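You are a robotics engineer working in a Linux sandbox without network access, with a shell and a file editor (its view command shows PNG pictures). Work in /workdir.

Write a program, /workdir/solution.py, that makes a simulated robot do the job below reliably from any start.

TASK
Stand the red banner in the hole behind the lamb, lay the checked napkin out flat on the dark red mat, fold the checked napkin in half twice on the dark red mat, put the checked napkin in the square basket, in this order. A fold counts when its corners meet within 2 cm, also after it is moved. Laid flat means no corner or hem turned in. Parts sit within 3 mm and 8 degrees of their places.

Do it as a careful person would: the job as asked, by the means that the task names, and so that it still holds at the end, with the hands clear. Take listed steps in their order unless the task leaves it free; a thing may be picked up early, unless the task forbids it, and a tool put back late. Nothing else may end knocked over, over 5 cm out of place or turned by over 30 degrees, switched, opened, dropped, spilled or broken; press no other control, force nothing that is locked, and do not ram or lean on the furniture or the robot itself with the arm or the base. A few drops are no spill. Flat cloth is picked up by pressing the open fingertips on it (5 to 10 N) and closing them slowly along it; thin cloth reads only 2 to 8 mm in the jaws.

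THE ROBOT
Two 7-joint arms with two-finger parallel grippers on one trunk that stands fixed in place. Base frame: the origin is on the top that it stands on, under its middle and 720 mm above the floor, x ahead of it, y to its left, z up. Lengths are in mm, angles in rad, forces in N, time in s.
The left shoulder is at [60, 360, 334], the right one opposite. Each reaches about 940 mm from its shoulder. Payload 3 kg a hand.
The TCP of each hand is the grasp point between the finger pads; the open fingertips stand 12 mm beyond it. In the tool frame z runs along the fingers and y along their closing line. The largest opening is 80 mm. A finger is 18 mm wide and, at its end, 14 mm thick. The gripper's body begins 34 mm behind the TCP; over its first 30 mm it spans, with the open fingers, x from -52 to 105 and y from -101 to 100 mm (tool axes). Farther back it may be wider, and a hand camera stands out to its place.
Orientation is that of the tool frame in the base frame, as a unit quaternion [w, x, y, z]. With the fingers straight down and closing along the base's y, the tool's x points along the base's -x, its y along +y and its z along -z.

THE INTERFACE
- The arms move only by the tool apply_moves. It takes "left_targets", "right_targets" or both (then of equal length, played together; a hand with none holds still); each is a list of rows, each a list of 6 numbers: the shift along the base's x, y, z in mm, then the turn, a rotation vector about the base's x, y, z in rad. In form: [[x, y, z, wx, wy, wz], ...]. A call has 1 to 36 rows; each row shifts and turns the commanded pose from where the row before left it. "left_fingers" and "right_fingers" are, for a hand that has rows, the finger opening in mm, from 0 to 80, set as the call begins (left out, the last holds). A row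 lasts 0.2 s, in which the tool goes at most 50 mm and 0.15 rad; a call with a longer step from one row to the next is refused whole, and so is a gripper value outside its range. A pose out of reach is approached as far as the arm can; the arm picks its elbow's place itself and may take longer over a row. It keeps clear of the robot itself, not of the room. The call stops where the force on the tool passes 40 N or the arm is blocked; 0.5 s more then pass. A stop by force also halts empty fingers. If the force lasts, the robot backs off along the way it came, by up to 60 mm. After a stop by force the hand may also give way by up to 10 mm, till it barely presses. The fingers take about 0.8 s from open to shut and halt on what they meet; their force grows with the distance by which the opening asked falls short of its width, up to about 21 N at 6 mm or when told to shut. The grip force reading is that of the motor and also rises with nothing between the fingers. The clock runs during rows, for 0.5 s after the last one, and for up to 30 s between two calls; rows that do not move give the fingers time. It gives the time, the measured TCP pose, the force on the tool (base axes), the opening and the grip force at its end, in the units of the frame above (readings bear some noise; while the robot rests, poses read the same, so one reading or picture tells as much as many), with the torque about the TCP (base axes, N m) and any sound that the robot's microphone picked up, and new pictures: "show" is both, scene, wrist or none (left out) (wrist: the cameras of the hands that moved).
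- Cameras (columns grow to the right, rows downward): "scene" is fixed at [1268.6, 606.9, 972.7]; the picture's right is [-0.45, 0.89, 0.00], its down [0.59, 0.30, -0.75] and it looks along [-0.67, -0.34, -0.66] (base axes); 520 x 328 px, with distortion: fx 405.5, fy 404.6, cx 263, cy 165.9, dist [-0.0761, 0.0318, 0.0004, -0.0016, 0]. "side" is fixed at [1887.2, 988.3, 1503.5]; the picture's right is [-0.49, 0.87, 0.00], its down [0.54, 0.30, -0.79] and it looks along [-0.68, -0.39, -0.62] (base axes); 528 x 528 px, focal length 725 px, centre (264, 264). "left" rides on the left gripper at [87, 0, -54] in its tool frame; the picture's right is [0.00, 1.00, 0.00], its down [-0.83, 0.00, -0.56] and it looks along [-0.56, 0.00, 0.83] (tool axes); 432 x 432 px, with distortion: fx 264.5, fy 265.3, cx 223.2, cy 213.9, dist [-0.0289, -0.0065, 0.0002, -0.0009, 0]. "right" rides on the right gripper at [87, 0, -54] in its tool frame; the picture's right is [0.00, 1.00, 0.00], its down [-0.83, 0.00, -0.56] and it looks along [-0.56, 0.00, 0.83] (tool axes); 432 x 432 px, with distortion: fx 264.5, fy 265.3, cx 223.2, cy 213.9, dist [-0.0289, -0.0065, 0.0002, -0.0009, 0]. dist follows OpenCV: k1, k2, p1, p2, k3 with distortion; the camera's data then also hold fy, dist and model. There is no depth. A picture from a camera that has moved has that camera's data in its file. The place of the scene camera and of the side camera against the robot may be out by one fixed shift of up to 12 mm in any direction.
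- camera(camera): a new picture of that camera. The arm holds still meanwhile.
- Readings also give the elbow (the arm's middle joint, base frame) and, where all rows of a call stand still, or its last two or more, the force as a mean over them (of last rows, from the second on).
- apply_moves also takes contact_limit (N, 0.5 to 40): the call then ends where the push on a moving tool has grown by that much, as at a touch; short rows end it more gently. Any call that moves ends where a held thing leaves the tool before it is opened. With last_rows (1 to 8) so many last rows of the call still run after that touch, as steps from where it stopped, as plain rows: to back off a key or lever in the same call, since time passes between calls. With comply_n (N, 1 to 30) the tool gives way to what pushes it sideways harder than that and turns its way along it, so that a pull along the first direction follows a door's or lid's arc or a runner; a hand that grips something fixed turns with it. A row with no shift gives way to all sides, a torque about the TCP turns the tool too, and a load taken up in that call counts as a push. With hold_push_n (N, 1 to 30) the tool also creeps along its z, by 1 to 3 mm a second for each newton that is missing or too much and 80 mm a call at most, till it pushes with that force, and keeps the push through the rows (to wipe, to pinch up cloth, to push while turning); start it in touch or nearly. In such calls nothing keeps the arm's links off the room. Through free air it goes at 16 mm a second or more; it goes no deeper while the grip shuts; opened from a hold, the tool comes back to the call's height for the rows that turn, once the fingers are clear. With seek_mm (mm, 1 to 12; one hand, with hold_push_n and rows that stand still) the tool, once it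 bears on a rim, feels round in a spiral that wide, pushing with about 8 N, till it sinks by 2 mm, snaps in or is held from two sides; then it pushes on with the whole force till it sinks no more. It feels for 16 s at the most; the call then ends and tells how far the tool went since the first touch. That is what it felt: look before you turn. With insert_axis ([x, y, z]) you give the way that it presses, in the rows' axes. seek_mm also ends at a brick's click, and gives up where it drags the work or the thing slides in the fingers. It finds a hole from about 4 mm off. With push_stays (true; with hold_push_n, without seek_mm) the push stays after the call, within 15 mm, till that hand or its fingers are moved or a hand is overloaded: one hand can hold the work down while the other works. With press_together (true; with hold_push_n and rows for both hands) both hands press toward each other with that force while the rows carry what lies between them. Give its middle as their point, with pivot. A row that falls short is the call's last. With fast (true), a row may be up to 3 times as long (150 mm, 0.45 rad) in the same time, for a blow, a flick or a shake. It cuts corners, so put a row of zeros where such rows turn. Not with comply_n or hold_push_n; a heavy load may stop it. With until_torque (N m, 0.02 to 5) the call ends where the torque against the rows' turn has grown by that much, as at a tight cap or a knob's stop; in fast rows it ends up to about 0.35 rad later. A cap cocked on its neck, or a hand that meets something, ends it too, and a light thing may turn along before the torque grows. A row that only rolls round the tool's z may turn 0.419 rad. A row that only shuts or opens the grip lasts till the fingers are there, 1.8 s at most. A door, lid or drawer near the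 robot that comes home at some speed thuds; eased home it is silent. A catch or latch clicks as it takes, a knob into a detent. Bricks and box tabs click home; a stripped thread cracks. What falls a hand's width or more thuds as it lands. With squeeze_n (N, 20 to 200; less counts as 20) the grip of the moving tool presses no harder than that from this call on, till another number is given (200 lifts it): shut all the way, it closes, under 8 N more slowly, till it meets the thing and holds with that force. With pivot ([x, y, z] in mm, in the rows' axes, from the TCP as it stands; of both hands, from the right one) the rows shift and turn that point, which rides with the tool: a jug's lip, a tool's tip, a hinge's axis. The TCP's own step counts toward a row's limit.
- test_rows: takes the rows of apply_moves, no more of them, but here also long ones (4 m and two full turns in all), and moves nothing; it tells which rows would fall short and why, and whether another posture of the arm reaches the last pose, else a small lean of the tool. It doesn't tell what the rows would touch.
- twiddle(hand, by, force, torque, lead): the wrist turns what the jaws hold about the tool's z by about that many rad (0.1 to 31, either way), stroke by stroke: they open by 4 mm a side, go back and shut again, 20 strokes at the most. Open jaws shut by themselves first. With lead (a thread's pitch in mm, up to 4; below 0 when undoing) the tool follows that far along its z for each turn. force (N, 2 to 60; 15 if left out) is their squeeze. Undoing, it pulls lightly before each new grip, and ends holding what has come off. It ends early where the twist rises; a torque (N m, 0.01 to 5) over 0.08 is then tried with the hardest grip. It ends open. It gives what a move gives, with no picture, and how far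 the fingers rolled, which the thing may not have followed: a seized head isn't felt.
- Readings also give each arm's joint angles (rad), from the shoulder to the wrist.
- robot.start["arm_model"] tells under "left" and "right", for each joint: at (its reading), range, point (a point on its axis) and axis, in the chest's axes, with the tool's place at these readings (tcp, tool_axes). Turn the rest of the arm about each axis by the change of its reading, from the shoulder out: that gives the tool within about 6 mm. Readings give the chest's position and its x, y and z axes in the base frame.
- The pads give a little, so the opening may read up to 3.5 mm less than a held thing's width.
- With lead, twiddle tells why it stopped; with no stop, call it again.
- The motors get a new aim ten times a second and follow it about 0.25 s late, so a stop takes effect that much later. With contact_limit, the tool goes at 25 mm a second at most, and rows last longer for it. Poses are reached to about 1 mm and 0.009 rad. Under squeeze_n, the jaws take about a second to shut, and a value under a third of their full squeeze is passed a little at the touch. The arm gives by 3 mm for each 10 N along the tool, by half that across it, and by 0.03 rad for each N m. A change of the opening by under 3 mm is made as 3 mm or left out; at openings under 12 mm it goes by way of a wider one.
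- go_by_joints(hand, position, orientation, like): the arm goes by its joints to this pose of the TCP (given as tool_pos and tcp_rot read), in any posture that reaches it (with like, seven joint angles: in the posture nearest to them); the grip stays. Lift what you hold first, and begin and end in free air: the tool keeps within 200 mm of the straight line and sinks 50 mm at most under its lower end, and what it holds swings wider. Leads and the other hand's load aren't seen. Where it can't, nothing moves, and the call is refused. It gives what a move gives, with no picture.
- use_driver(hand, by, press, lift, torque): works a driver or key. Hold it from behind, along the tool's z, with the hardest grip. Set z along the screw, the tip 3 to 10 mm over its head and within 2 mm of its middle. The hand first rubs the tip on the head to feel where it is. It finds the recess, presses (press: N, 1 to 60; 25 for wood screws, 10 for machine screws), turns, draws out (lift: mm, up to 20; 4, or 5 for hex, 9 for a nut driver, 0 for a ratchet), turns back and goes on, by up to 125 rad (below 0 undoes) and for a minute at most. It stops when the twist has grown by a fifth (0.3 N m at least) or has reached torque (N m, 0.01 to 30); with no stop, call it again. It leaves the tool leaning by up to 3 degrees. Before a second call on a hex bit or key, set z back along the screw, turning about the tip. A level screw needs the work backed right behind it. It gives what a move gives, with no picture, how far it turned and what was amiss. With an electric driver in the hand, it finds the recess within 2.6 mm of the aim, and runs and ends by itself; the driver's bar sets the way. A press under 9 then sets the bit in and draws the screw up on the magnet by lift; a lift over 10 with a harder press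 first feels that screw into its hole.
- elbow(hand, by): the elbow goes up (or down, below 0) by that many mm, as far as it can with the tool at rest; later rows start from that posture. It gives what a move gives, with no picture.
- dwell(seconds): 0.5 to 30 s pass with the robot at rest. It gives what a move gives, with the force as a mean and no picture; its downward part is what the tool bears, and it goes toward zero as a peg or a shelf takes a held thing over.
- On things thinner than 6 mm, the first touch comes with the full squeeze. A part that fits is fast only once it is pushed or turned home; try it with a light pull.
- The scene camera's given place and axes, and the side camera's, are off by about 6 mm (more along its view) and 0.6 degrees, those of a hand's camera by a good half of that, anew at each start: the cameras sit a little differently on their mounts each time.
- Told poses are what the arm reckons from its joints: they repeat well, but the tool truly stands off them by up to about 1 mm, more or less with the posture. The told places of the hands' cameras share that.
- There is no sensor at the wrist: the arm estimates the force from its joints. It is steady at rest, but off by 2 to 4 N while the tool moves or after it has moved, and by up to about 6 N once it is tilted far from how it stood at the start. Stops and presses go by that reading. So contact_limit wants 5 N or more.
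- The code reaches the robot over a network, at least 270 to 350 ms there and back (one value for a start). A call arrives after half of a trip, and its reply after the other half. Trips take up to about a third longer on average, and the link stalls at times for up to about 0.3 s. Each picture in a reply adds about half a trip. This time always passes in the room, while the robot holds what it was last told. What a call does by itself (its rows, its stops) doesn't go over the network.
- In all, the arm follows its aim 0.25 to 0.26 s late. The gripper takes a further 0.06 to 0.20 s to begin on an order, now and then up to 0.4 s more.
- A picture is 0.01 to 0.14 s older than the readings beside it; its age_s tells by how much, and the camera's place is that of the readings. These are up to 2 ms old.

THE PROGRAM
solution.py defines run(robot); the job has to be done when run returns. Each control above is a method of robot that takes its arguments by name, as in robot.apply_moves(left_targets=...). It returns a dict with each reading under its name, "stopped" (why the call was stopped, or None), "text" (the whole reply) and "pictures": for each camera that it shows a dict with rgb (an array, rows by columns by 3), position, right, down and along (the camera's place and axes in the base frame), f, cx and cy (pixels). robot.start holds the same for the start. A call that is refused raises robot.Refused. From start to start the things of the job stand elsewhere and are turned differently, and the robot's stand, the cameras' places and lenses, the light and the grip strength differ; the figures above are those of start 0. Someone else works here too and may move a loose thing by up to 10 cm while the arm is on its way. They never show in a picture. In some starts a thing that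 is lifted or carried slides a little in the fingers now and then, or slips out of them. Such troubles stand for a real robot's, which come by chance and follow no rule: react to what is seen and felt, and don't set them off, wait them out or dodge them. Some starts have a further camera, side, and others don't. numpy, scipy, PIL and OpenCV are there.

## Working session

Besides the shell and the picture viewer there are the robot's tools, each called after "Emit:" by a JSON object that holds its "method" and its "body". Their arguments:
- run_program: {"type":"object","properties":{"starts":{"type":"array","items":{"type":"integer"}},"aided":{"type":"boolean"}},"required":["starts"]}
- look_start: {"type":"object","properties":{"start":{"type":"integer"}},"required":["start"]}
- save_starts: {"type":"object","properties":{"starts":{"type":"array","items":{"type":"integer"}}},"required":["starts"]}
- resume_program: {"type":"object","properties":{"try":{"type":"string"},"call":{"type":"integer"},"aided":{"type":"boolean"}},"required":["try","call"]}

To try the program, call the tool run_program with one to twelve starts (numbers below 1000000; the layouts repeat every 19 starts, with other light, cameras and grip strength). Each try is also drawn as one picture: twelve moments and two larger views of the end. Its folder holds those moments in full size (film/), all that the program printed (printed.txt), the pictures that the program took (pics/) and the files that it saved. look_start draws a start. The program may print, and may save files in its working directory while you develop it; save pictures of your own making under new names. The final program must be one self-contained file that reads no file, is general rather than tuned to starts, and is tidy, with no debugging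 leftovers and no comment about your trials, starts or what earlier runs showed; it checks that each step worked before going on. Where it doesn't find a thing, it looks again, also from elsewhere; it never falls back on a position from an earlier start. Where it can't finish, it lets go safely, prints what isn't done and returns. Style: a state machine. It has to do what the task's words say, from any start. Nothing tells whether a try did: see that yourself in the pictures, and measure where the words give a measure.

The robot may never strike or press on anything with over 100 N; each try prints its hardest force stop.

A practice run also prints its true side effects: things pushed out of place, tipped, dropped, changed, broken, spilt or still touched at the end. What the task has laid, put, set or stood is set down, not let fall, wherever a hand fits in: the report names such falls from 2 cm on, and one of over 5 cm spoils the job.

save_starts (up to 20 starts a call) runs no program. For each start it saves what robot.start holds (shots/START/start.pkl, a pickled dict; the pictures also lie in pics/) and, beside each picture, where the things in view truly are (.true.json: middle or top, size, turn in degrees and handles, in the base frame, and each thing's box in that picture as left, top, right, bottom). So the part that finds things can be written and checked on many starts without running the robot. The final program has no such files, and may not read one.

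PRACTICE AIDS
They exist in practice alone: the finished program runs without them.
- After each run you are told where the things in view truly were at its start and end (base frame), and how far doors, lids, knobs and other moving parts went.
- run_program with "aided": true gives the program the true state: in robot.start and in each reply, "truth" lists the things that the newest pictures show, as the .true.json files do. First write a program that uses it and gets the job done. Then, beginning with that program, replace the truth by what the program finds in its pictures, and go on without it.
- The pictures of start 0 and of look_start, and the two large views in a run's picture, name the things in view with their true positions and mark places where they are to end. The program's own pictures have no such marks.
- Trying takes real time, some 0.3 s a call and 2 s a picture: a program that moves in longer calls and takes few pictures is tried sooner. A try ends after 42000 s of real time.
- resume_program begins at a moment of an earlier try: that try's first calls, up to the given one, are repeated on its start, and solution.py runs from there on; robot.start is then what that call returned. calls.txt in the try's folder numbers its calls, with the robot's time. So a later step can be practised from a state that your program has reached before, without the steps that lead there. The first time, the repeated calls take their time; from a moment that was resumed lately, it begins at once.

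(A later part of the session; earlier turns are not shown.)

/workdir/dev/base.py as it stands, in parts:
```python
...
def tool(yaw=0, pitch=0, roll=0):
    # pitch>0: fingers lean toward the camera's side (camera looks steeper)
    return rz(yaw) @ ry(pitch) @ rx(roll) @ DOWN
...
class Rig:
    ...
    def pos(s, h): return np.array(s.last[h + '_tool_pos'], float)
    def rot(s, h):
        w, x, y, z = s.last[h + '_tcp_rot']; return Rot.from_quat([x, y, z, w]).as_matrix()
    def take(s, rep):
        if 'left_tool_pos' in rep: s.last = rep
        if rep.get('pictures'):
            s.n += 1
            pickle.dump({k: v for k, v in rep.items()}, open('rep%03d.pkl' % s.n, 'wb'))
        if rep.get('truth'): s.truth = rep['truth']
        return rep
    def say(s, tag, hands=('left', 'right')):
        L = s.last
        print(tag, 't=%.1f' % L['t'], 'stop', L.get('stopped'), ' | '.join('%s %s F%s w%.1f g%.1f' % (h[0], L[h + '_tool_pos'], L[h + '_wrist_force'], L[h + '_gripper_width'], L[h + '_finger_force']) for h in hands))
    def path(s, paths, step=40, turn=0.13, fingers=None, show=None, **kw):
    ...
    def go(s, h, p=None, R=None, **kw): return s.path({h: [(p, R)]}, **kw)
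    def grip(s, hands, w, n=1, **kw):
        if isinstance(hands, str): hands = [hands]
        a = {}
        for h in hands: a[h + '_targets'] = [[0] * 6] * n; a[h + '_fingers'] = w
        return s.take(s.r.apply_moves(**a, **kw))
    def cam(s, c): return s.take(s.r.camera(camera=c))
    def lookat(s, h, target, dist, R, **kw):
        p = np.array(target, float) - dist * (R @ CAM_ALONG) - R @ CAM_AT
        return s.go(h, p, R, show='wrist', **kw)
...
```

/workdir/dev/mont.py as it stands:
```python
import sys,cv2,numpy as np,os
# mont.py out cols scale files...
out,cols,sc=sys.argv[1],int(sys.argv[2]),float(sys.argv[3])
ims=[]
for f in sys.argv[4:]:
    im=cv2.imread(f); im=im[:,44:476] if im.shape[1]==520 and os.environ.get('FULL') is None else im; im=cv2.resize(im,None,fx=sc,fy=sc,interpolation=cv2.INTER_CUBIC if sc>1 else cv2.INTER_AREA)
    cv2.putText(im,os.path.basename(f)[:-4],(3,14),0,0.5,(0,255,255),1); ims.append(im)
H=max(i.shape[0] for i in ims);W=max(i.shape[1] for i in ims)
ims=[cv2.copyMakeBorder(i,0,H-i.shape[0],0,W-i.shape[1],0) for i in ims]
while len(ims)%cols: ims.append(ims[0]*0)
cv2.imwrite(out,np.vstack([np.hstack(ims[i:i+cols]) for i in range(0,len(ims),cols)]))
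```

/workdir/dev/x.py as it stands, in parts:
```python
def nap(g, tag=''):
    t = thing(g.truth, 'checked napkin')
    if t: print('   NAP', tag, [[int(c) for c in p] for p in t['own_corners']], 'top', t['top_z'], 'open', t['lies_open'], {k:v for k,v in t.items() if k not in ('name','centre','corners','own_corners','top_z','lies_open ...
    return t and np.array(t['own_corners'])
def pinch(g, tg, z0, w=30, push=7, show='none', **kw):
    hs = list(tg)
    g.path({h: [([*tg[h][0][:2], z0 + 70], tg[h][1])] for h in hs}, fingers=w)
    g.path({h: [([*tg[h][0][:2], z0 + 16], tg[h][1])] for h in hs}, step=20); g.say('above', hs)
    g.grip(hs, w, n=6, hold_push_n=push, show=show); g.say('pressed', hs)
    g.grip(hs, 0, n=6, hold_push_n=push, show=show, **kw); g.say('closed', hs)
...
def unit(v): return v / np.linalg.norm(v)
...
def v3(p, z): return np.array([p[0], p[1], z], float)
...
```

Emit:
{"method": "resume_program", "body": {"try": "011_start2", "call": 36, "aided": true}}

```text
start 2: the program ran to its end; ended at 158 s after 22 calls; force stops 2, the hardest at 58 N; side effects: checked napkin is still touched; picture: runs/012_start2/film.png
truly, at the start (base frame, mm): plaster lamb middle [277.0, 204.0, 40.0], turned -178.0 degrees; easter banner middle [411.0, 214.0, 73.0], turned -78.0 degrees; checked napkin middle [599.0, 322.0, 11.0], its own corners [[504.0, 440.0, 1.0], [507.0, 224.0, 1.0], [690.0, 192.0, 1.0], [683.0, 427.0, 1.0]], 48% lying open; dark red mat top [414.0, -145.0, 4.0], turned -89.0 degrees; square basket top [361.0, 413.0, 5.0], turned -90.0 degrees; white egg middle [546.0, 742.0, 71.0], turned 0.0 degrees; square basket middle [361.0, 413.0, 15.0], turned -90.0 degrees; dye bowl middle [290.0, 750.0, 80.0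], turned 0.0 degrees; white egg middle [494.0, 794.0, 71.0], turned 0.0 degrees; dark red mat middle [414.0, -145.0, 2.0], turned -89.0 degrees; banner block middle [406.0, 241.0, 12.0], turned -78.0 degrees; boiled egg tray middle [520.0, 820.0, 50.0], turned 90.0 degrees; white egg middle [546.0, 846.0, 71.0], turned 0.0 degrees
truly, at the end (base frame, mm): plaster lamb middle [277.0, 204.0, 40.0], turned -178.0 degrees; easter banner middle [411.0, 214.0, 73.0], turned -78.0 degrees; checked napkin middle [467.0, -108.0, 128.0], its own corners [[471.0, -62.0, 34.0], [445.0, -62.0, 48.0], [415.0, -138.0, 43.0], [439.0, -114.0, 37.0]], 13% lying open; dark red mat top [414.0, -145.0, 4.0], turned -89.0 degrees; square basket top [361.0, 413.0, 5.0], turned -90.0 degrees; dark red mat middle [414.0, -145.0, 2.0], turned -89.0 degrees; small t-shirt middle [369.0, -584.0, 52.0], its own corners (two of the hem, then the upper outer ends) [[479.0, -559.0, 55.0], [476.0, -634.0, 49.0], [397.0, -651.0, 51.0], [400.0, -521.0, 52.0]], the middle of its top edge [480.0, -582.0, 51.0], 29% lying open; folded t-shirt middle [376.0, -582.0, 31.0], turned -89.0 degrees; folded t-shirt middle [387.0, -589.0, 10.0], turned -91.0 degrees; banner block middle [406.0, 241.0, 12.0], turned -78.0 degrees
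   NAP  [[380, 49, 5], [378, 41, 7], [363, -259, 5], [379, -253, 5]] top 19.0 open 0.51 {}
TEST (450, -105) 50 25
above t=117.9 stop None l [449.6, -105.9, 21.1] F[1.2, -0.4, -0.5] w50.0 g0.0
pressed t=120.0 stop None l [450.1, -106.9, 17.7] F[-6.4, 6.9, 23.0] w50.2 g0.5
closed t=126.8 stop None l [452.7, -107.4, 17.4] F[-1.3, 3.5, 24.7] w6.5 g9.3
   NAP  [[382, 42, 5], [379, 16, 7], [355, -229, 5], [381, -252, 5]] top 36.0 open 0.46 {}
lifted t=128.3 stop None l [446.3, -103.0, 41.2] F[0.7, -0.5, -0.7] w1.7 g42.6
   NAP  [[382, 43, 5], [375, 19, 6], [353, -233, 5], [381, -252, 5]] top 44.0 open 0.47 {}
down t=132.2 stop None l [446.9, -103.4, 18.5] F[0.8, -0.2, 4.1] w1.7 g42.8
opened t=134.8 stop None l [447.0, -103.6, 18.0] F[0.8, -1.7, 4.8] w49.6 g0.1
   NAP  [[381, 46, 5], [371, 29, 6], [354, -247, 5], [381, -253, 5]] top 24.0 open 0.5 {}
TEST (505, -105) 70 7
above t=139.7 stop None l [505.1, -105.9, 22.7] F[-0.3, 0.0, -0.4] w69.9 g0.1
pressed t=141.8 stop None l [505.3, -105.6, 17.7] F[-1.8, -0.8, 8.1] w69.7 g0.0
closed t=148.7 stop None l [505.5, -106.0, 17.8] F[-0.1, -0.1, 6.9] w4.2 g8.9
   NAP  [[399, 41, 5], [396, 22, 6], [374, -240, 5], [393, -245, 5]] top 37.0 open 0.44 {}
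lifted t=150.2 stop None l [504.1, -103.8, 50.9] F[0.2, -0.1, -0.3] w3.4 g6.0
   NAP  [[403, 37, 5], [398, 18, 6], [378, -235, 5], [397, -239, 5]] top 63.0 open 0.42 {}
lifted t=153.8 stop None l [505.7, -105.2, 98.6] F[2.2, -0.1, -0.5] w3.4 g6.3
   NAP  [[409, -9, 5], [407, -31, 5], [394, -196, 5], [414, -199, 5]] top 118.0 open 0.25 {}
lifted t=156.9 stop None l [504.8, -105.1, 190.2] F[0.3, 0.6, -1.9] w3.4 g6.2
   NAP  [[472, -61, 35], [446, -60, 48], [415, -136, 43], [439, -113, 36]] top 207.0 open 0.13 {}
149.94644212722778
```

```bash
cd /workdir; d=$(ls -d runs/* | tail -1); python3 dev/mont.py tmp/a.png 5 0.85 $(ls $d/pics/*.png | grep -v '/000'); tail -1 $d/calls.txt
```

```text
58 157.6 s camera
```

View /workdir/tmp/a.png

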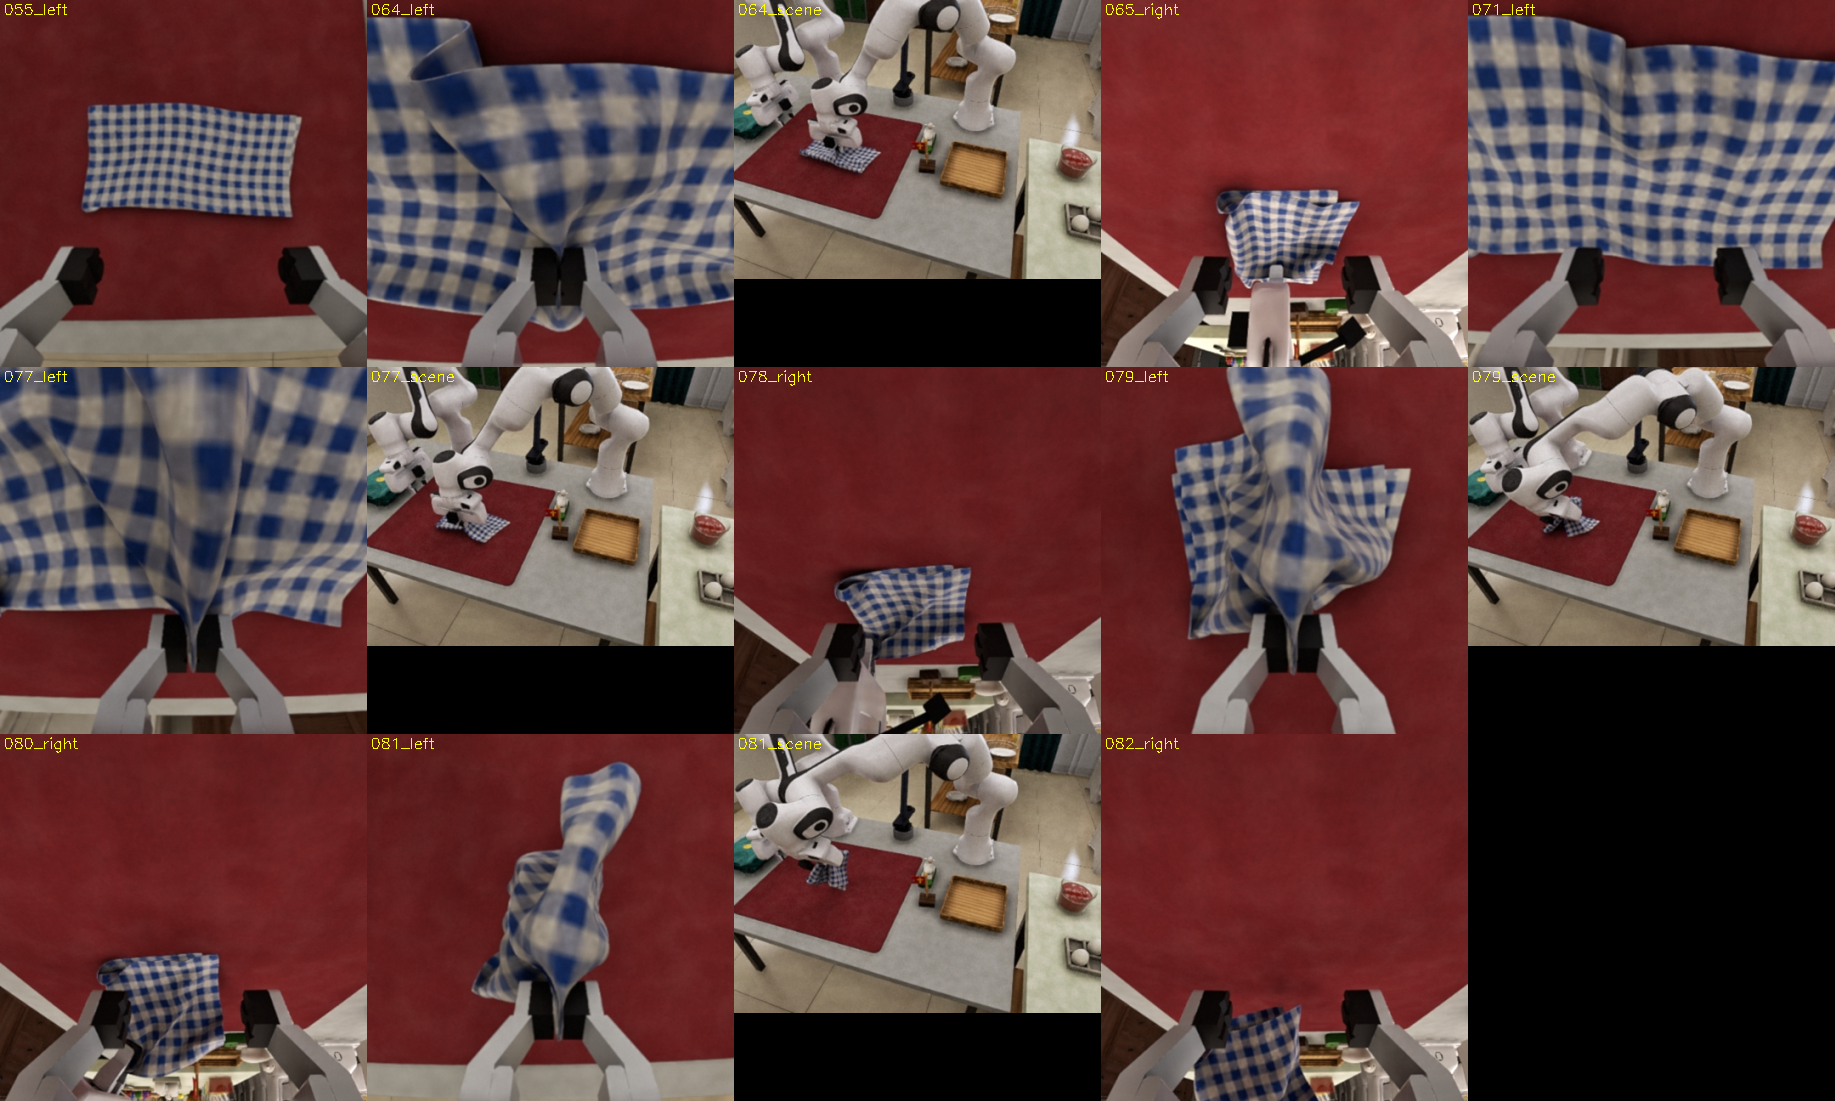

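```bash
cd /workdir; cat > dev/e8.py <<'E'
def run(robot):
    g = Rig(robot); g.truth = robot.start['truth']; t0=time.time()
    C = nap(g); R=tool(0)
    g.go('right',[440,-350,200],tool(90,-30))
    p=np.array([503,-112,0.]); w=70
    pinch(g,{'left':(p,R)},6,w=w); nap(g)
    g.go('left',v3(p,60),tool(0,15),step=15,show='wrist'); g.say('lifted',['left']); nap(g); g.cam('right')
    g.go('left',v3(p,190),tool(0,15),step=15,show='wrist'); g.say('lifted',['left']); nap(g); g.cam('right')
    R=tool(0,15)
    g.path({'left':[(v3(p,150)+[0,15,0],R),(v3(p,90)+[0,85,0],R)]},step=15,show='wrist'); nap(g); g.cam('right')
    g.path({'left':[(v3(p,40)+[0,140,0],tool(0,5)),(v3(p,27)+[0,150,0],tool(0))]},step=15,show='wrist'); nap(g); g.cam('right')
    g.grip('left',70,3)
    g.go('left',g.pos('left')+[0,0,60],show='wrist')
    g.lookat('left', p+[-60,100,0], 250, tool(0,34),fingers=80); C=nap(g)
    print(time.time()-t0)
E
cat dev/base.py dev/cam.py dev/x.py dev/e8.py > solution.py
```

```text
(no output)
```

Emit:
{"method": "resume_program", "body": {"try": "011_start2", "call": 36, "aided": true}}

```text
start 2: the program ran to its end; ended at 142 s after 16 calls; force stops 0; side effects: none; picture: runs/013_start2/film.png
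truly, at the start (base frame, mm): plaster lamb middle [277.0, 204.0, 40.0], turned -178.0 degrees; easter banner middle [411.0, 214.0, 73.0], turned -78.0 degrees; checked napkin middle [599.0, 322.0, 11.0], its own corners [[504.0, 440.0, 1.0], [507.0, 224.0, 1.0], [690.0, 192.0, 1.0], [683.0, 427.0, 1.0]], 48% lying open; dark red mat top [414.0, -145.0, 4.0], turned -89.0 degrees; square basket top [361.0, 413.0, 5.0], turned -90.0 degrees; white egg middle [546.0, 742.0, 71.0], turned 0.0 degrees; square basket middle [361.0, 413.0, 15.0], turned -90.0 degrees; dye bowl middle [290.0, 750.0, 80.0], turned 0.0 degrees; white egg middle [494.0, 794.0, 71.0], turned 0.0 degrees; dark red mat middle [414.0, -145.0, 2.0], turned -89.0 degrees; banner block middle [406.0, 241.0, 12.0], turned -78.0 degrees; boiled egg tray middle [520.0, 820.0, 50.0], turned 90.0 degrees; white egg middle [546.0, 846.0, 71.0], turned 0.0 degrees
truly, at the end (base frame, mm): plaster lamb middle [277.0, 204.0, 40.0], turned -178.0 degrees; easter banner middle [411.0, 214.0, 73.0], turned -78.0 degrees; checked napkin middle [465.0, -19.0, 16.0], its own corners [[453.0, -99.0, 5.0], [483.0, -66.0, 5.0], [381.0, -81.0, 5.0], [412.0, -105.0, 5.0]], 24% lying open; dark red mat top [414.0, -145.0, 4.0], turned -89.0 degrees; square basket top [361.0, 413.0, 5.0], turned -90.0 degrees; dark red mat middle [414.0, -145.0, 2.0], turned -89.0 degrees; small t-shirt middle [369.0, -584.0, 52.0], its own corners (two of the hem, then the upper outer ends) [[479.0, -559.0, 55.0], [476.0, -634.0, 49.0], [397.0, -651.0, 51.0], [400.0, -521.0, 52.0]], the middle of its top edge [480.0, -582.0, 51.0], 29% lying open; folded t-shirt middle [376.0, -582.0, 31.0], turned -89.0 degrees; banner block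 middle [406.0, 241.0, 12.0], turned -78.0 degrees; folded t-shirt middle [387.0, -589.0, 10.0], turned -91.0 degrees
   NAP  [[380, 49, 5], [378, 41, 7], [363, -259, 5], [379, -253, 5]] top 19.0 open 0.51 {}
above t=117.9 stop None l [503.8, -112.0, 22.0] F[0.3, -0.4, 0.6] w69.9 g0.1
pressed t=120.0 stop None l [504.3, -112.9, 17.7] F[-1.3, 0.3, 6.0] w69.9 g0.1
closed t=123.8 stop None l [504.5, -113.7, 17.7] F[-0.3, -0.3, 6.2] w2.5 g42.9
   NAP  [[407, 39, 5], [407, 26, 6], [381, -251, 5], [391, -248, 5]] top 39.0 open 0.44 {}
lifted t=125.4 stop None l [501.3, -110.6, 56.0] F[0.0, 0.3, -0.3] w2.5 g43.2
   NAP  [[411, 33, 5], [411, 20, 6], [383, -238, 5], [394, -234, 5]] top 73.0 open 0.4 {}
lifted t=128.9 stop None l [503.6, -112.4, 190.4] F[-0.4, -0.4, -1.2] w2.5 g43.6
   NAP  [[446, -93, 18], [476, -68, 35], [400, -144, 50], [435, -102, 33]] top 205.0 open 0.14 {}
   NAP  [[451, -94, 10], [481, -73, 5], [378, -95, 5], [425, -104, 5]] top 103.0 open 0.2 {}
   NAP  [[452, -93, 5], [483, -66, 5], [381, -81, 5], [419, -101, 5]] top 43.0 open 0.23 {}
   NAP  [[453, -99, 5], [483, -66, 5], [381, -81, 5], [412, -105, 5]] top 50.0 open 0.24 {}
103.96190905570984
```

```bash
cd /workdir; d=$(ls -d runs/* | tail -1); python3 dev/mont.py tmp/a.png 5 0.85 $(ls $d/pics/*.png | grep -v '/000' | sed 1d); tail -1 $d/calls.txt
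```

```text
52 141.7 s apply_moves
```

View /workdir/tmp/a.png

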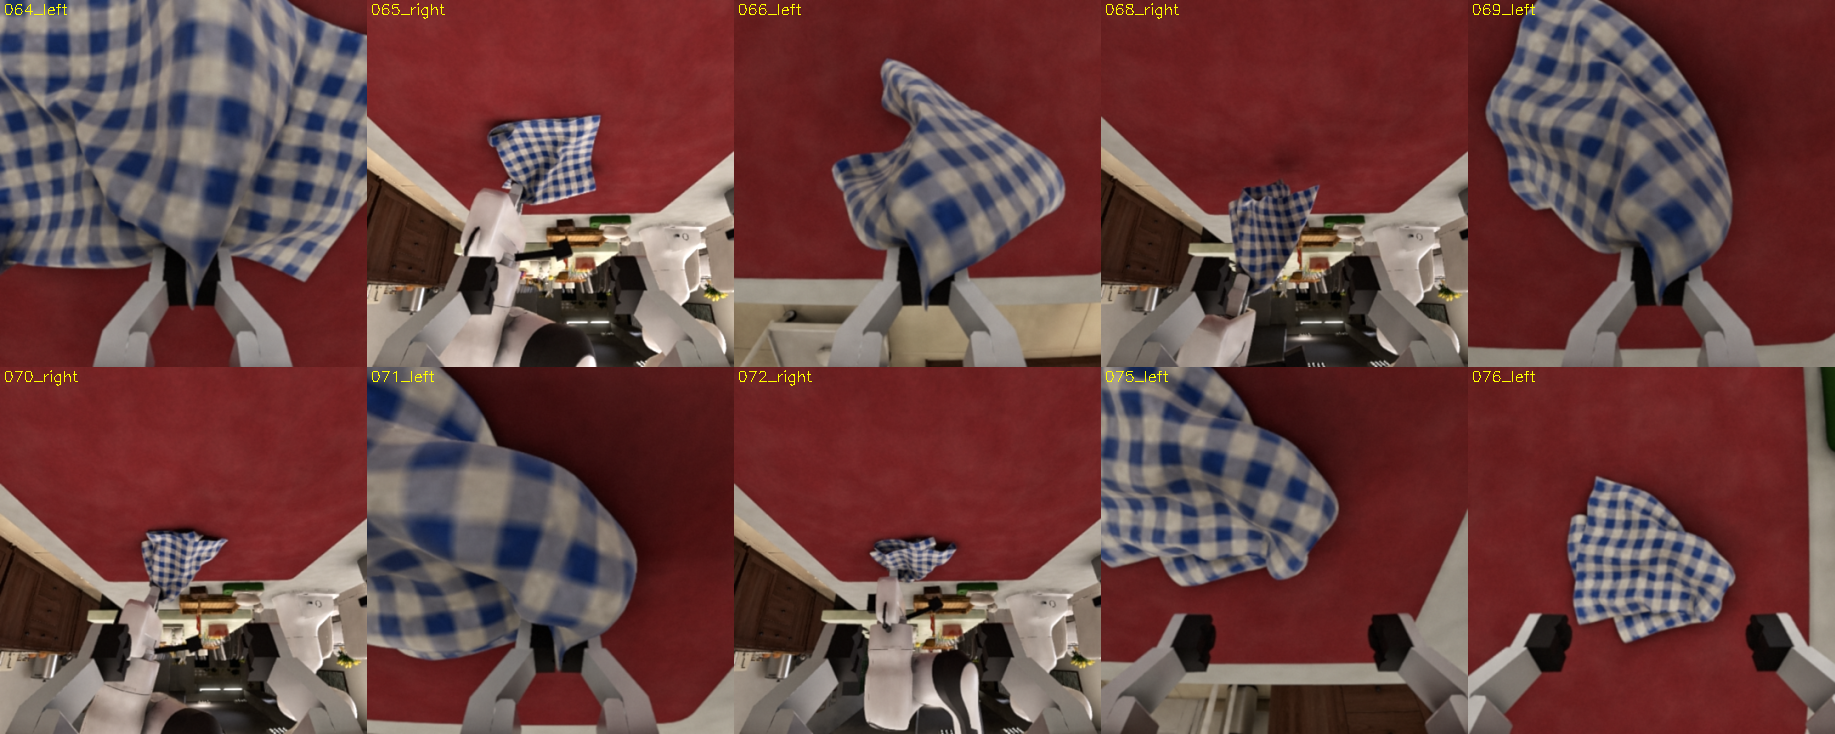

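```bash
cd /workdir; cat > dev/e9.py <<'E'
def run(robot):
    g = Rig(robot); g.truth = robot.start['truth']; t0=time.time()
    C = nap(g); R=tool(0)
    p=np.array([385,-108,0.]); w=50
    g.go('left',v3(p,70),R,fingers=w,show='wrist')
    g.go('left',v3(p,21),step=20)
    g.grip('left',w,4,hold_push_n=4); g.say('press',['left'])
    g.take(robot.apply_moves(left_targets=[[4,0,0,0,0,0]]*6,hold_push_n=4,show='wrist')); g.say('slid',['left']); nap(g)
    g.go('left',v3(g.pos('left'),50),show='wrist'); nap(g)
    g.lookat('left', p+[30,0,0], 200, tool(0,34)); nap(g)
    print(time.time()-t0)
    for sp in (130,110,90):
      for lean in (0,8,16):
        for name,L,Rr in [('y',([420,-100+sp/2,20],tool(-90,-lean)),([420,-100-sp/2,20],tool(90,-lean))),('x',([440-sp/2,-100,20],tool(0,-lean)),([440+sp/2,-100,20],tool(179,-lean)))]:
            a={}
            for h,(P,Q) in (('left',L),('right',Rr)):
                out=np.array(P)-np.array([420 if name=='y' else 440,-100,20]); P1=np.array(P)+unit(out)*80+[0,0,100]
                a[h+'_targets']=[np.r_[P1-g.pos(h), Rot.from_matrix(Q@g.rot(h).T).as_rotvec()].tolist(), np.r_[P-P1,0,0,0].tolist()]
            print(name,sp,lean,robot.test_rows(**a)['text'][:130])
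E
cat dev/base.py dev/cam.py dev/x.py dev/e9.py > solution.py
```

```text
(no output)
```

Emit:
{"method": "resume_program", "body": {"try": "011_start2", "call": 36, "aided": true}}

```text
start 2: the program ran to its end; ended at 130 s after 24 calls; force stops 0; side effects: none; picture: runs/014_start2/film.png
truly, at the start (base frame, mm): plaster lamb middle [277.0, 204.0, 40.0], turned -178.0 degrees; easter banner middle [411.0, 214.0, 73.0], turned -78.0 degrees; checked napkin middle [599.0, 322.0, 11.0], its own corners [[504.0, 440.0, 1.0], [507.0, 224.0, 1.0], [690.0, 192.0, 1.0], [683.0, 427.0, 1.0]], 48% lying open; dark red mat top [414.0, -145.0, 4.0], turned -89.0 degrees; square basket top [361.0, 413.0, 5.0], turned -90.0 degrees; white egg middle [546.0, 742.0, 71.0], turned 0.0 degrees; square basket middle [361.0, 413.0, 15.0], turned -90.0 degrees; dye bowl middle [290.0, 750.0, 80.0], turned 0.0 degrees; white egg middle [494.0, 794.0, 71.0], turned 0.0 degrees; dark red mat middle [414.0, -145.0, 2.0], turned -89.0 degrees; banner block middle [406.0, 241.0, 12.0], turned -78.0 degrees; boiled egg tray middle [520.0, 820.0, 50.0], turned 90.0 degrees; white egg middle [546.0, 846.0, 71.0], turned 0.0 degrees
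truly, at the end (base frame, mm): plaster lamb middle [277.0, 204.0, 40.0], turned -178.0 degrees; easter banner middle [411.0, 214.0, 73.0], turned -78.0 degrees; checked napkin middle [454.0, -113.0, 7.0], its own corners [[387.0, 45.0, 5.0], [389.0, 37.0, 6.0], [377.0, -257.0, 5.0], [387.0, -252.0, 5.0]], 50% lying open; dark red mat top [414.0, -145.0, 4.0], turned -89.0 degrees; square basket top [361.0, 413.0, 5.0], turned -90.0 degrees; dark red mat middle [414.0, -145.0, 2.0], turned -89.0 degrees; small t-shirt middle [369.0, -584.0, 52.0], its own corners (two of the hem, then the upper outer ends) [[479.0, -559.0, 55.0], [476.0, -634.0, 49.0], [397.0, -651.0, 51.0], [400.0, -521.0, 52.0]], the middle of its top edge [480.0, -582.0, 51.0], 29% lying open; folded t-shirt middle [376.0, -582.0, 31.0], turned -89.0 degrees; folded t-shirt middle [387.0, -589.0, 10.0], turned -91.0 degrees; banner block middle [406.0, 241.0, 12.0], turned -78.0 degrees
   NAP  [[380, 49, 5], [378, 41, 7], [363, -259, 5], [379, -253, 5]] top 19.0 open 0.51 {}
press t=116.5 stop None l [385.4, -108.2, 18.2] F[0.3, 1.2, 5.4] w50.2 g0.6
slid t=118.6 stop None l [408.6, -108.8, 18.3] F[-0.4, -1.4, 4.6] w50.0 g0.0
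   NAP  [[387, 44, 5], [388, 33, 6], [377, -256, 5], [387, -250, 5]] top 20.0 open 0.49 {}
   NAP  [[387, 45, 5], [389, 37, 6], [377, -257, 5], [387, -252, 5]] top 20.0 open 0.5 {}
   NAP  [[387, 45, 5], [389, 37, 6], [377, -257, 5], [387, -252, 5]] top 20.0 open 0.5 {}
23.34601402282715
y 130 0 every row is in reach
x 130 0 left hand would fall short: row 2 (row 2: the arm would meet the other arm; short by 40.0 mm and 0.0 rad; another posture of the a
y 130 8 left hand would fall short: row 2 (row 2: the arm would meet the other arm; short by 16.0 mm and 0.0 rad; another posture of the a
x 130 8 every row is in reach
y 130 16 every row is in reach
x 130 16 every row is in reach
y 110 0 every row is in reach
x 110 0 right hand would fall short: row 2 (row 2: the arm would meet the other arm; short by 33.0 mm and 0.0 rad; no clear posture reache
y 110 8 left hand would fall short: row 2 (row 2: the arm would meet the other arm; short by 23.0 mm and 0.0 rad; another posture of the a
x 110 8 left hand would fall short: row 2 (row 2: the arm would meet the other arm; short by 23.0 mm and 0.0 rad; another posture of the a
y 110 16 every row is in reach
x 110 16 every row is in reach
y 90 0 left hand would fall short: row 2 (row 2: the arm would meet the other arm; short by 12.0 mm and 0.0 rad; another posture of the a
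x 90 0 left hand would fall short: row 2 (row 2: the arm would meet the other arm; short by 67.0 mm and 0.0 rad; another posture of the a
y 90 8 left hand would fall short: row 2 (row 2: the arm would meet the other arm; short by 37.0 mm and 0.0 rad; another posture of the a
x 90 8 left hand would fall short: row 2 (row 2: the arm would meet the other arm; short by 25.0 mm and 0.0 rad; another posture of the a
y 90 16 every row is in reach
x 90 16 every row is in reach
```

```bash
cd /workdir; d=$(ls -d runs/* | tail -1); python3 dev/mont.py tmp/a.png 4 1.1 $(ls $d/pics/*.png | grep -v '/000' | sed 1d); grep -v test_rows $d/calls.txt | tail -1; head -7 $d/printed.txt
```

```text
42 122.0 s apply_moves
   NAP  [[380, 49, 5], [378, 41, 7], [363, -259, 5], [379, -253, 5]] top 19.0 open 0.51 {}
press t=116.5 stop None l [385.4, -108.2, 18.2] F[0.3, 1.2, 5.4] w50.2 g0.6
slid t=118.6 stop None l [408.6, -108.8, 18.3] F[-0.4, -1.4, 4.6] w50.0 g0.0
   NAP  [[387, 44, 5], [388, 33, 6], [377, -256, 5], [387, -250, 5]] top 20.0 open 0.49 {}
   NAP  [[387, 45, 5], [389, 37, 6], [377, -257, 5], [387, -252, 5]] top 20.0 open 0.5 {}
   NAP  [[387, 45, 5], [389, 37, 6], [377, -257, 5], [387, -252, 5]] top 20.0 open 0.5 {}
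23.34601402282715
```

View /workdir/tmp/a.png

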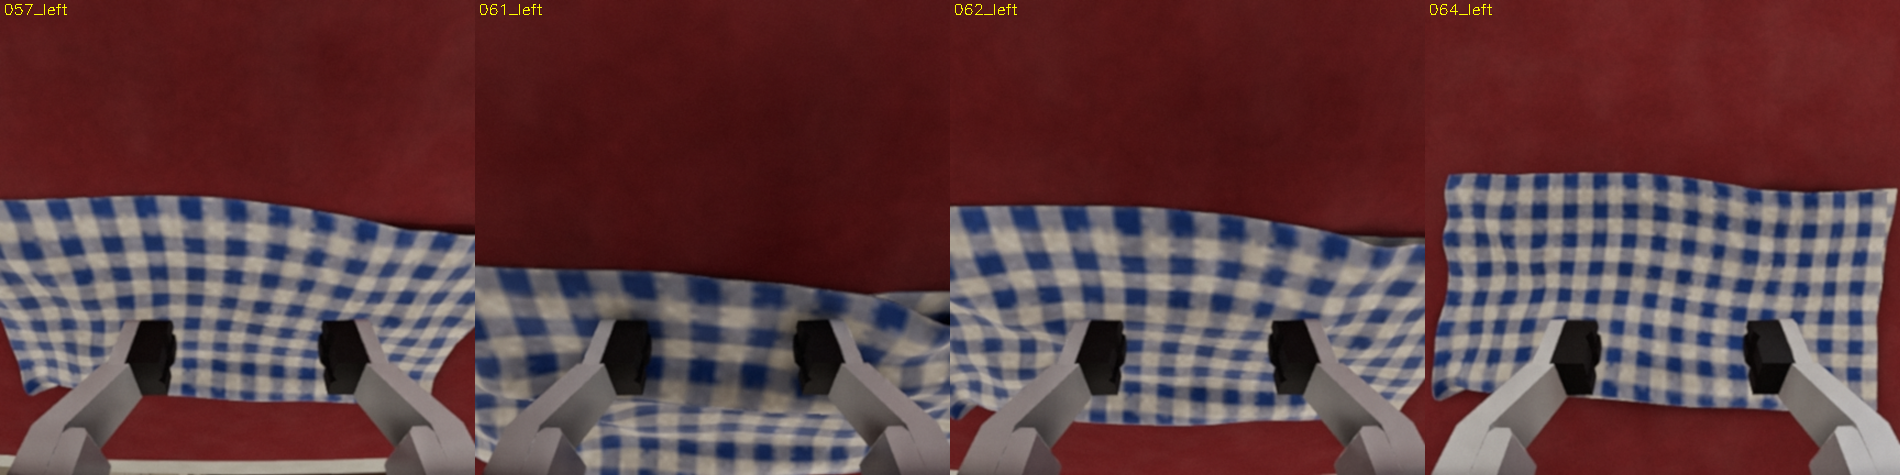

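```bash
cd /workdir; ls; ls dev runs; cat dev/base.py dev/cam.py dev/x.py dev/lib.py
```

```text
dev
pics
runs
shots
solution.py
start0
tmp
dev:
base.py
cam.py
e1.py
e2.py
e3.py
e4.py
e5.py
e6.py
e7.py
e8.py
e9.py
lib.py
mont.py
summ.py
x.py

runs:
002_start0
003_start1
004_start1
005_start1
005_start3
005_start6
006_start1
006_start3
006_start6
007_start2
008_start2
009_start2
010_start2
011_start2
012_start2
013_start2
014_start2
import time, pickle
import numpy as np
import cv2
from scipy.spatial.transform import Rotation as Rot

DOWN = np.array([[-1.0, 0, 0], [0, 1, 0], [0, 0, -1]])
def rz(a): return Rot.from_euler('z', a, degrees=True).as_matrix()
def ry(a): return Rot.from_euler('y', a, degrees=True).as_matrix()
def rx(a): return Rot.from_euler('x', a, degrees=True).as_matrix()
def tool(yaw=0, pitch=0, roll=0):
    # pitch>0: fingers lean toward the camera's side (camera looks steeper)
    return rz(yaw) @ ry(pitch) @ rx(roll) @ DOWN
CAM_AT = np.array([87.0, 0, -54]); CAM_ALONG = np.array([-0.5624, 0, 0.8269])

class Rig:
    def __init__(s, robot):
        s.r = robot; s.last = robot.start; s.n = 0; s.log = []
    def pos(s, h): return np.array(s.last[h + '_tool_pos'], float)
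    def rot(s, h):
        w, x, y, z = s.last[h + '_tcp_rot']; return Rot.from_quat([x, y, z, w]).as_matrix()
    def take(s, rep):
        if 'left_tool_pos' in rep: s.last = rep
        if rep.get('pictures'):
            s.n += 1
            pickle.dump({k: v for k, v in rep.items()}, open('rep%03d.pkl' % s.n, 'wb'))
        if rep.get('truth'): s.truth = rep['truth']
        return rep
    def say(s, tag, hands=('left', 'right')):
        L = s.last
        print(tag, 't=%.1f' % L['t'], 'stop', L.get('stopped'), ' | '.join('%s %s F%s w%.1f g%.1f' % (h[0], L[h + '_tool_pos'], L[h + '_wrist_force'], L[h + '_gripper_width'], L[h + '_finger_force']) for h in hands))
    def path(s, paths, step=40, turn=0.13, fingers=None, show=None, **kw):
        cur = {h: (s.pos(h), s.rot(h)) for h in paths}
        rows = {h: [] for h in paths}
        for k in range(len(next(iter(paths.values())))):
            d = {}
            for h in paths:
                p, R = paths[h][k]
                p = cur[h][0] if p is None else np.array(p, float); R = cur[h][1] if R is None else R
                d[h] = np.r_[p - cur[h][0], Rot.from_matrix(R @ cur[h][1].T).as_rotvec()]
                cur[h] = (p, R)
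            n = max(1, int(np.ceil(max(max(np.linalg.norm(v[:3]) / step, np.linalg.norm(v[3:]) / turn) for v in d.values()))))
            for h in paths: rows[h] += [(d[h] / n).tolist()] * n
        N = len(next(iter(rows.values())))
        for i in range(0, N, 36):
            a = {h + '_targets': rows[h][i:i + 36] for h in paths}
            if fingers is not None and i == 0:
                for h in paths: a[h + '_fingers'] = fingers[h] if isinstance(fingers, dict) else fingers
            if show and i + 36 >= N: a['show'] = show
            rep = s.take(s.r.apply_moves(**a, **kw))
            if rep['stopped']: break
        return rep
    def go(s, h, p=None, R=None, **kw): return s.path({h: [(p, R)]}, **kw)
    def grip(s, hands, w, n=1, **kw):
        if isinstance(hands, str): hands = [hands]
        a = {}
        for h in hands: a[h + '_targets'] = [[0] * 6] * n; a[h + '_fingers'] = w
        return s.take(s.r.apply_moves(**a, **kw))
    def cam(s, c): return s.take(s.r.camera(camera=c))
    def lookat(s, h, target, dist, R, **kw):
        p = np.array(target, float) - dist * (R @ CAM_ALONG) - R @ CAM_AT
        return s.go(h, p, R, show='wrist', **kw)
def thing(truth, name):
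    for t in truth:
        if t['name'] == name and 'centre' in t: return t
class View:
    def __init__(s, pic):
        s.rgb = np.ascontiguousarray(pic['rgb']).astype(np.uint8)
        s.o = np.array(pic['position'], float)
        s.A = np.array([pic['right'], pic['down'], pic['along']], float)
        s.K = np.array([[pic['f'], 0, pic['cx']], [0, pic.get('fy', pic['f']), pic['cy']], [0, 0, 1.0]])
        s.D = np.array(pic['dist'], float) if pic.get('dist') is not None else np.zeros(5)
    def px(s, P):
        P = np.asarray(P, float); c = (P - s.o) @ s.A.T
        z = np.maximum(c[..., 2], 1e-6); x, y = c[..., 0] / z, c[..., 1] / z
        k1, k2, p1, p2, k3 = s.D; r2 = np.minimum(x * x + y * y, 2.0); k = 1 + r2 * (k1 + r2 * (k2 + r2 * k3))
        u = x * k + 2 * p1 * x * y + p2 * (r2 + 2 * x * x); v = y * k + p1 * (r2 + 2 * y * y) + 2 * p2 * x * y
        return np.stack([u * s.K[0, 0] + s.K[0, 2], v * s.K[1, 1] + s.K[1, 2]], -1)
    def ray(s, uv):
        uv = np.asarray(uv, float)
        n = cv2.undistortPoints(uv.reshape(-1, 1, 2), s.K, s.D).reshape(-1, 2)
        d = np.c_[n, np.ones(len(n))] @ s.A
        return (d / np.linalg.norm(d, axis=1, keepdims=True)).reshape(uv.shape[:-1] + (3,))
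    def on(s, uv, z):
        d = s.ray(uv); return s.o + d * ((z - s.o[2]) / d[..., 2:3])
def tri(pairs):
    M = np.zeros((3, 3)); b = np.zeros(3)
    for v, uv in pairs:
        d = v.ray(uv); N = np.eye(3) - np.outer(d, d); M += N; b += N @ v.o
    P = np.linalg.solve(M, b)
    return P, [np.round(v.px(P) - uv, 1) for v, uv in pairs]
def nap(g, tag=''):
    t = thing(g.truth, 'checked napkin')
    if t: print('   NAP', tag, [[int(c) for c in p] for p in t['own_corners']], 'top', t['top_z'], 'open', t['lies_open'], {k:v for k,v in t.items() if k not in ('name','centre','corners','own_corners','top_z','lies_open','box')})
    return t and np.array(t['own_corners'])
def pinch(g, tg, z0, w=30, push=7, show='none', **kw):
    hs = list(tg)
    g.path({h: [([*tg[h][0][:2], z0 + 70], tg[h][1])] for h in hs}, fingers=w)
    g.path({h: [([*tg[h][0][:2], z0 + 16], tg[h][1])] for h in hs}, step=20); g.say('above', hs)
    g.grip(hs, w, n=6, hold_push_n=push, show=show); g.say('pressed', hs)
    g.grip(hs, 0, n=6, hold_push_n=push, show=show, **kw); g.say('closed', hs)
def inset(C, i, a):
    u = C[(i + 1) % 4] - C[i]; v = C[i - 1] - C[i]
    return C[i] + a * (u / np.linalg.norm(u) + v / np.linalg.norm(v))
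def unit(v): return v / np.linalg.norm(v)
def yaw_for(d, near):
    y = np.degrees(np.arctan2(-d[0], d[1])); return (y - near + 90) % 180 - 90 + near
def v3(p, z): return np.array([p[0], p[1], z], float)
def unpinch(g, hs, w, z, push=4):
    g.path({h: [(v3(g.pos(h), z), None)] for h in hs}, step=15)
    g.grip(hs, 0, n=4, hold_push_n=push); g.say('down', hs)
    g.grip(hs, w, n=5, hold_push_n=push); g.say('opened', hs)
    g.path({h: [(v3(g.pos(h), z+50), None)] for h in hs}, step=25)
exec(open('/workdir/dev/base.py').read()); exec(open('/workdir/dev/cam.py').read())
import json,glob
np.set_printoptions(precision=1,suppress=True,linewidth=160)
def load(f):
    d=json.load(open(f[:-4]+'.json')); d['rgb']=cv2.imread(f)[...,::-1]; return View(d)
def zoom(v,x0,y0,x1,y1,k=6):
    im=cv2.resize(v.rgb[y0:y1,x0:x1,::-1],None,fx=k,fy=k,interpolation=cv2.INTER_CUBIC)
    for x in range((x0+9)//10*10,x1,10):
        cv2.line(im,(int((x-x0+.5)*k),0),(int((x-x0+.5)*k),8),(0,255,255)); cv2.putText(im,str(x),(int((x-x0+.5)*k)-12,20),0,.4,(0,255,255))
    for y in range((y0+9)//10*10,y1,10):
        cv2.line(im,(0,int((y-y0+.5)*k)),(8,int((y-y0+.5)*k)),(0,255,255)); cv2.putText(im,str(y),(10,int((y-y0+.5)*k)+4),0,.4,(0,255,255))
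    return im
def hcat(ims):
    H=max(i.shape[0] for i in ims); return np.hstack([cv2.copyMakeBorder(i,0,H-i.shape[0],0,4,0) for i in ims])
def vcat(ims):
    W=max(i.shape[1] for i in ims); return np.vstack([cv2.copyMakeBorder(i,0,4,0,W-i.shape[1],0) for i in ims])
```

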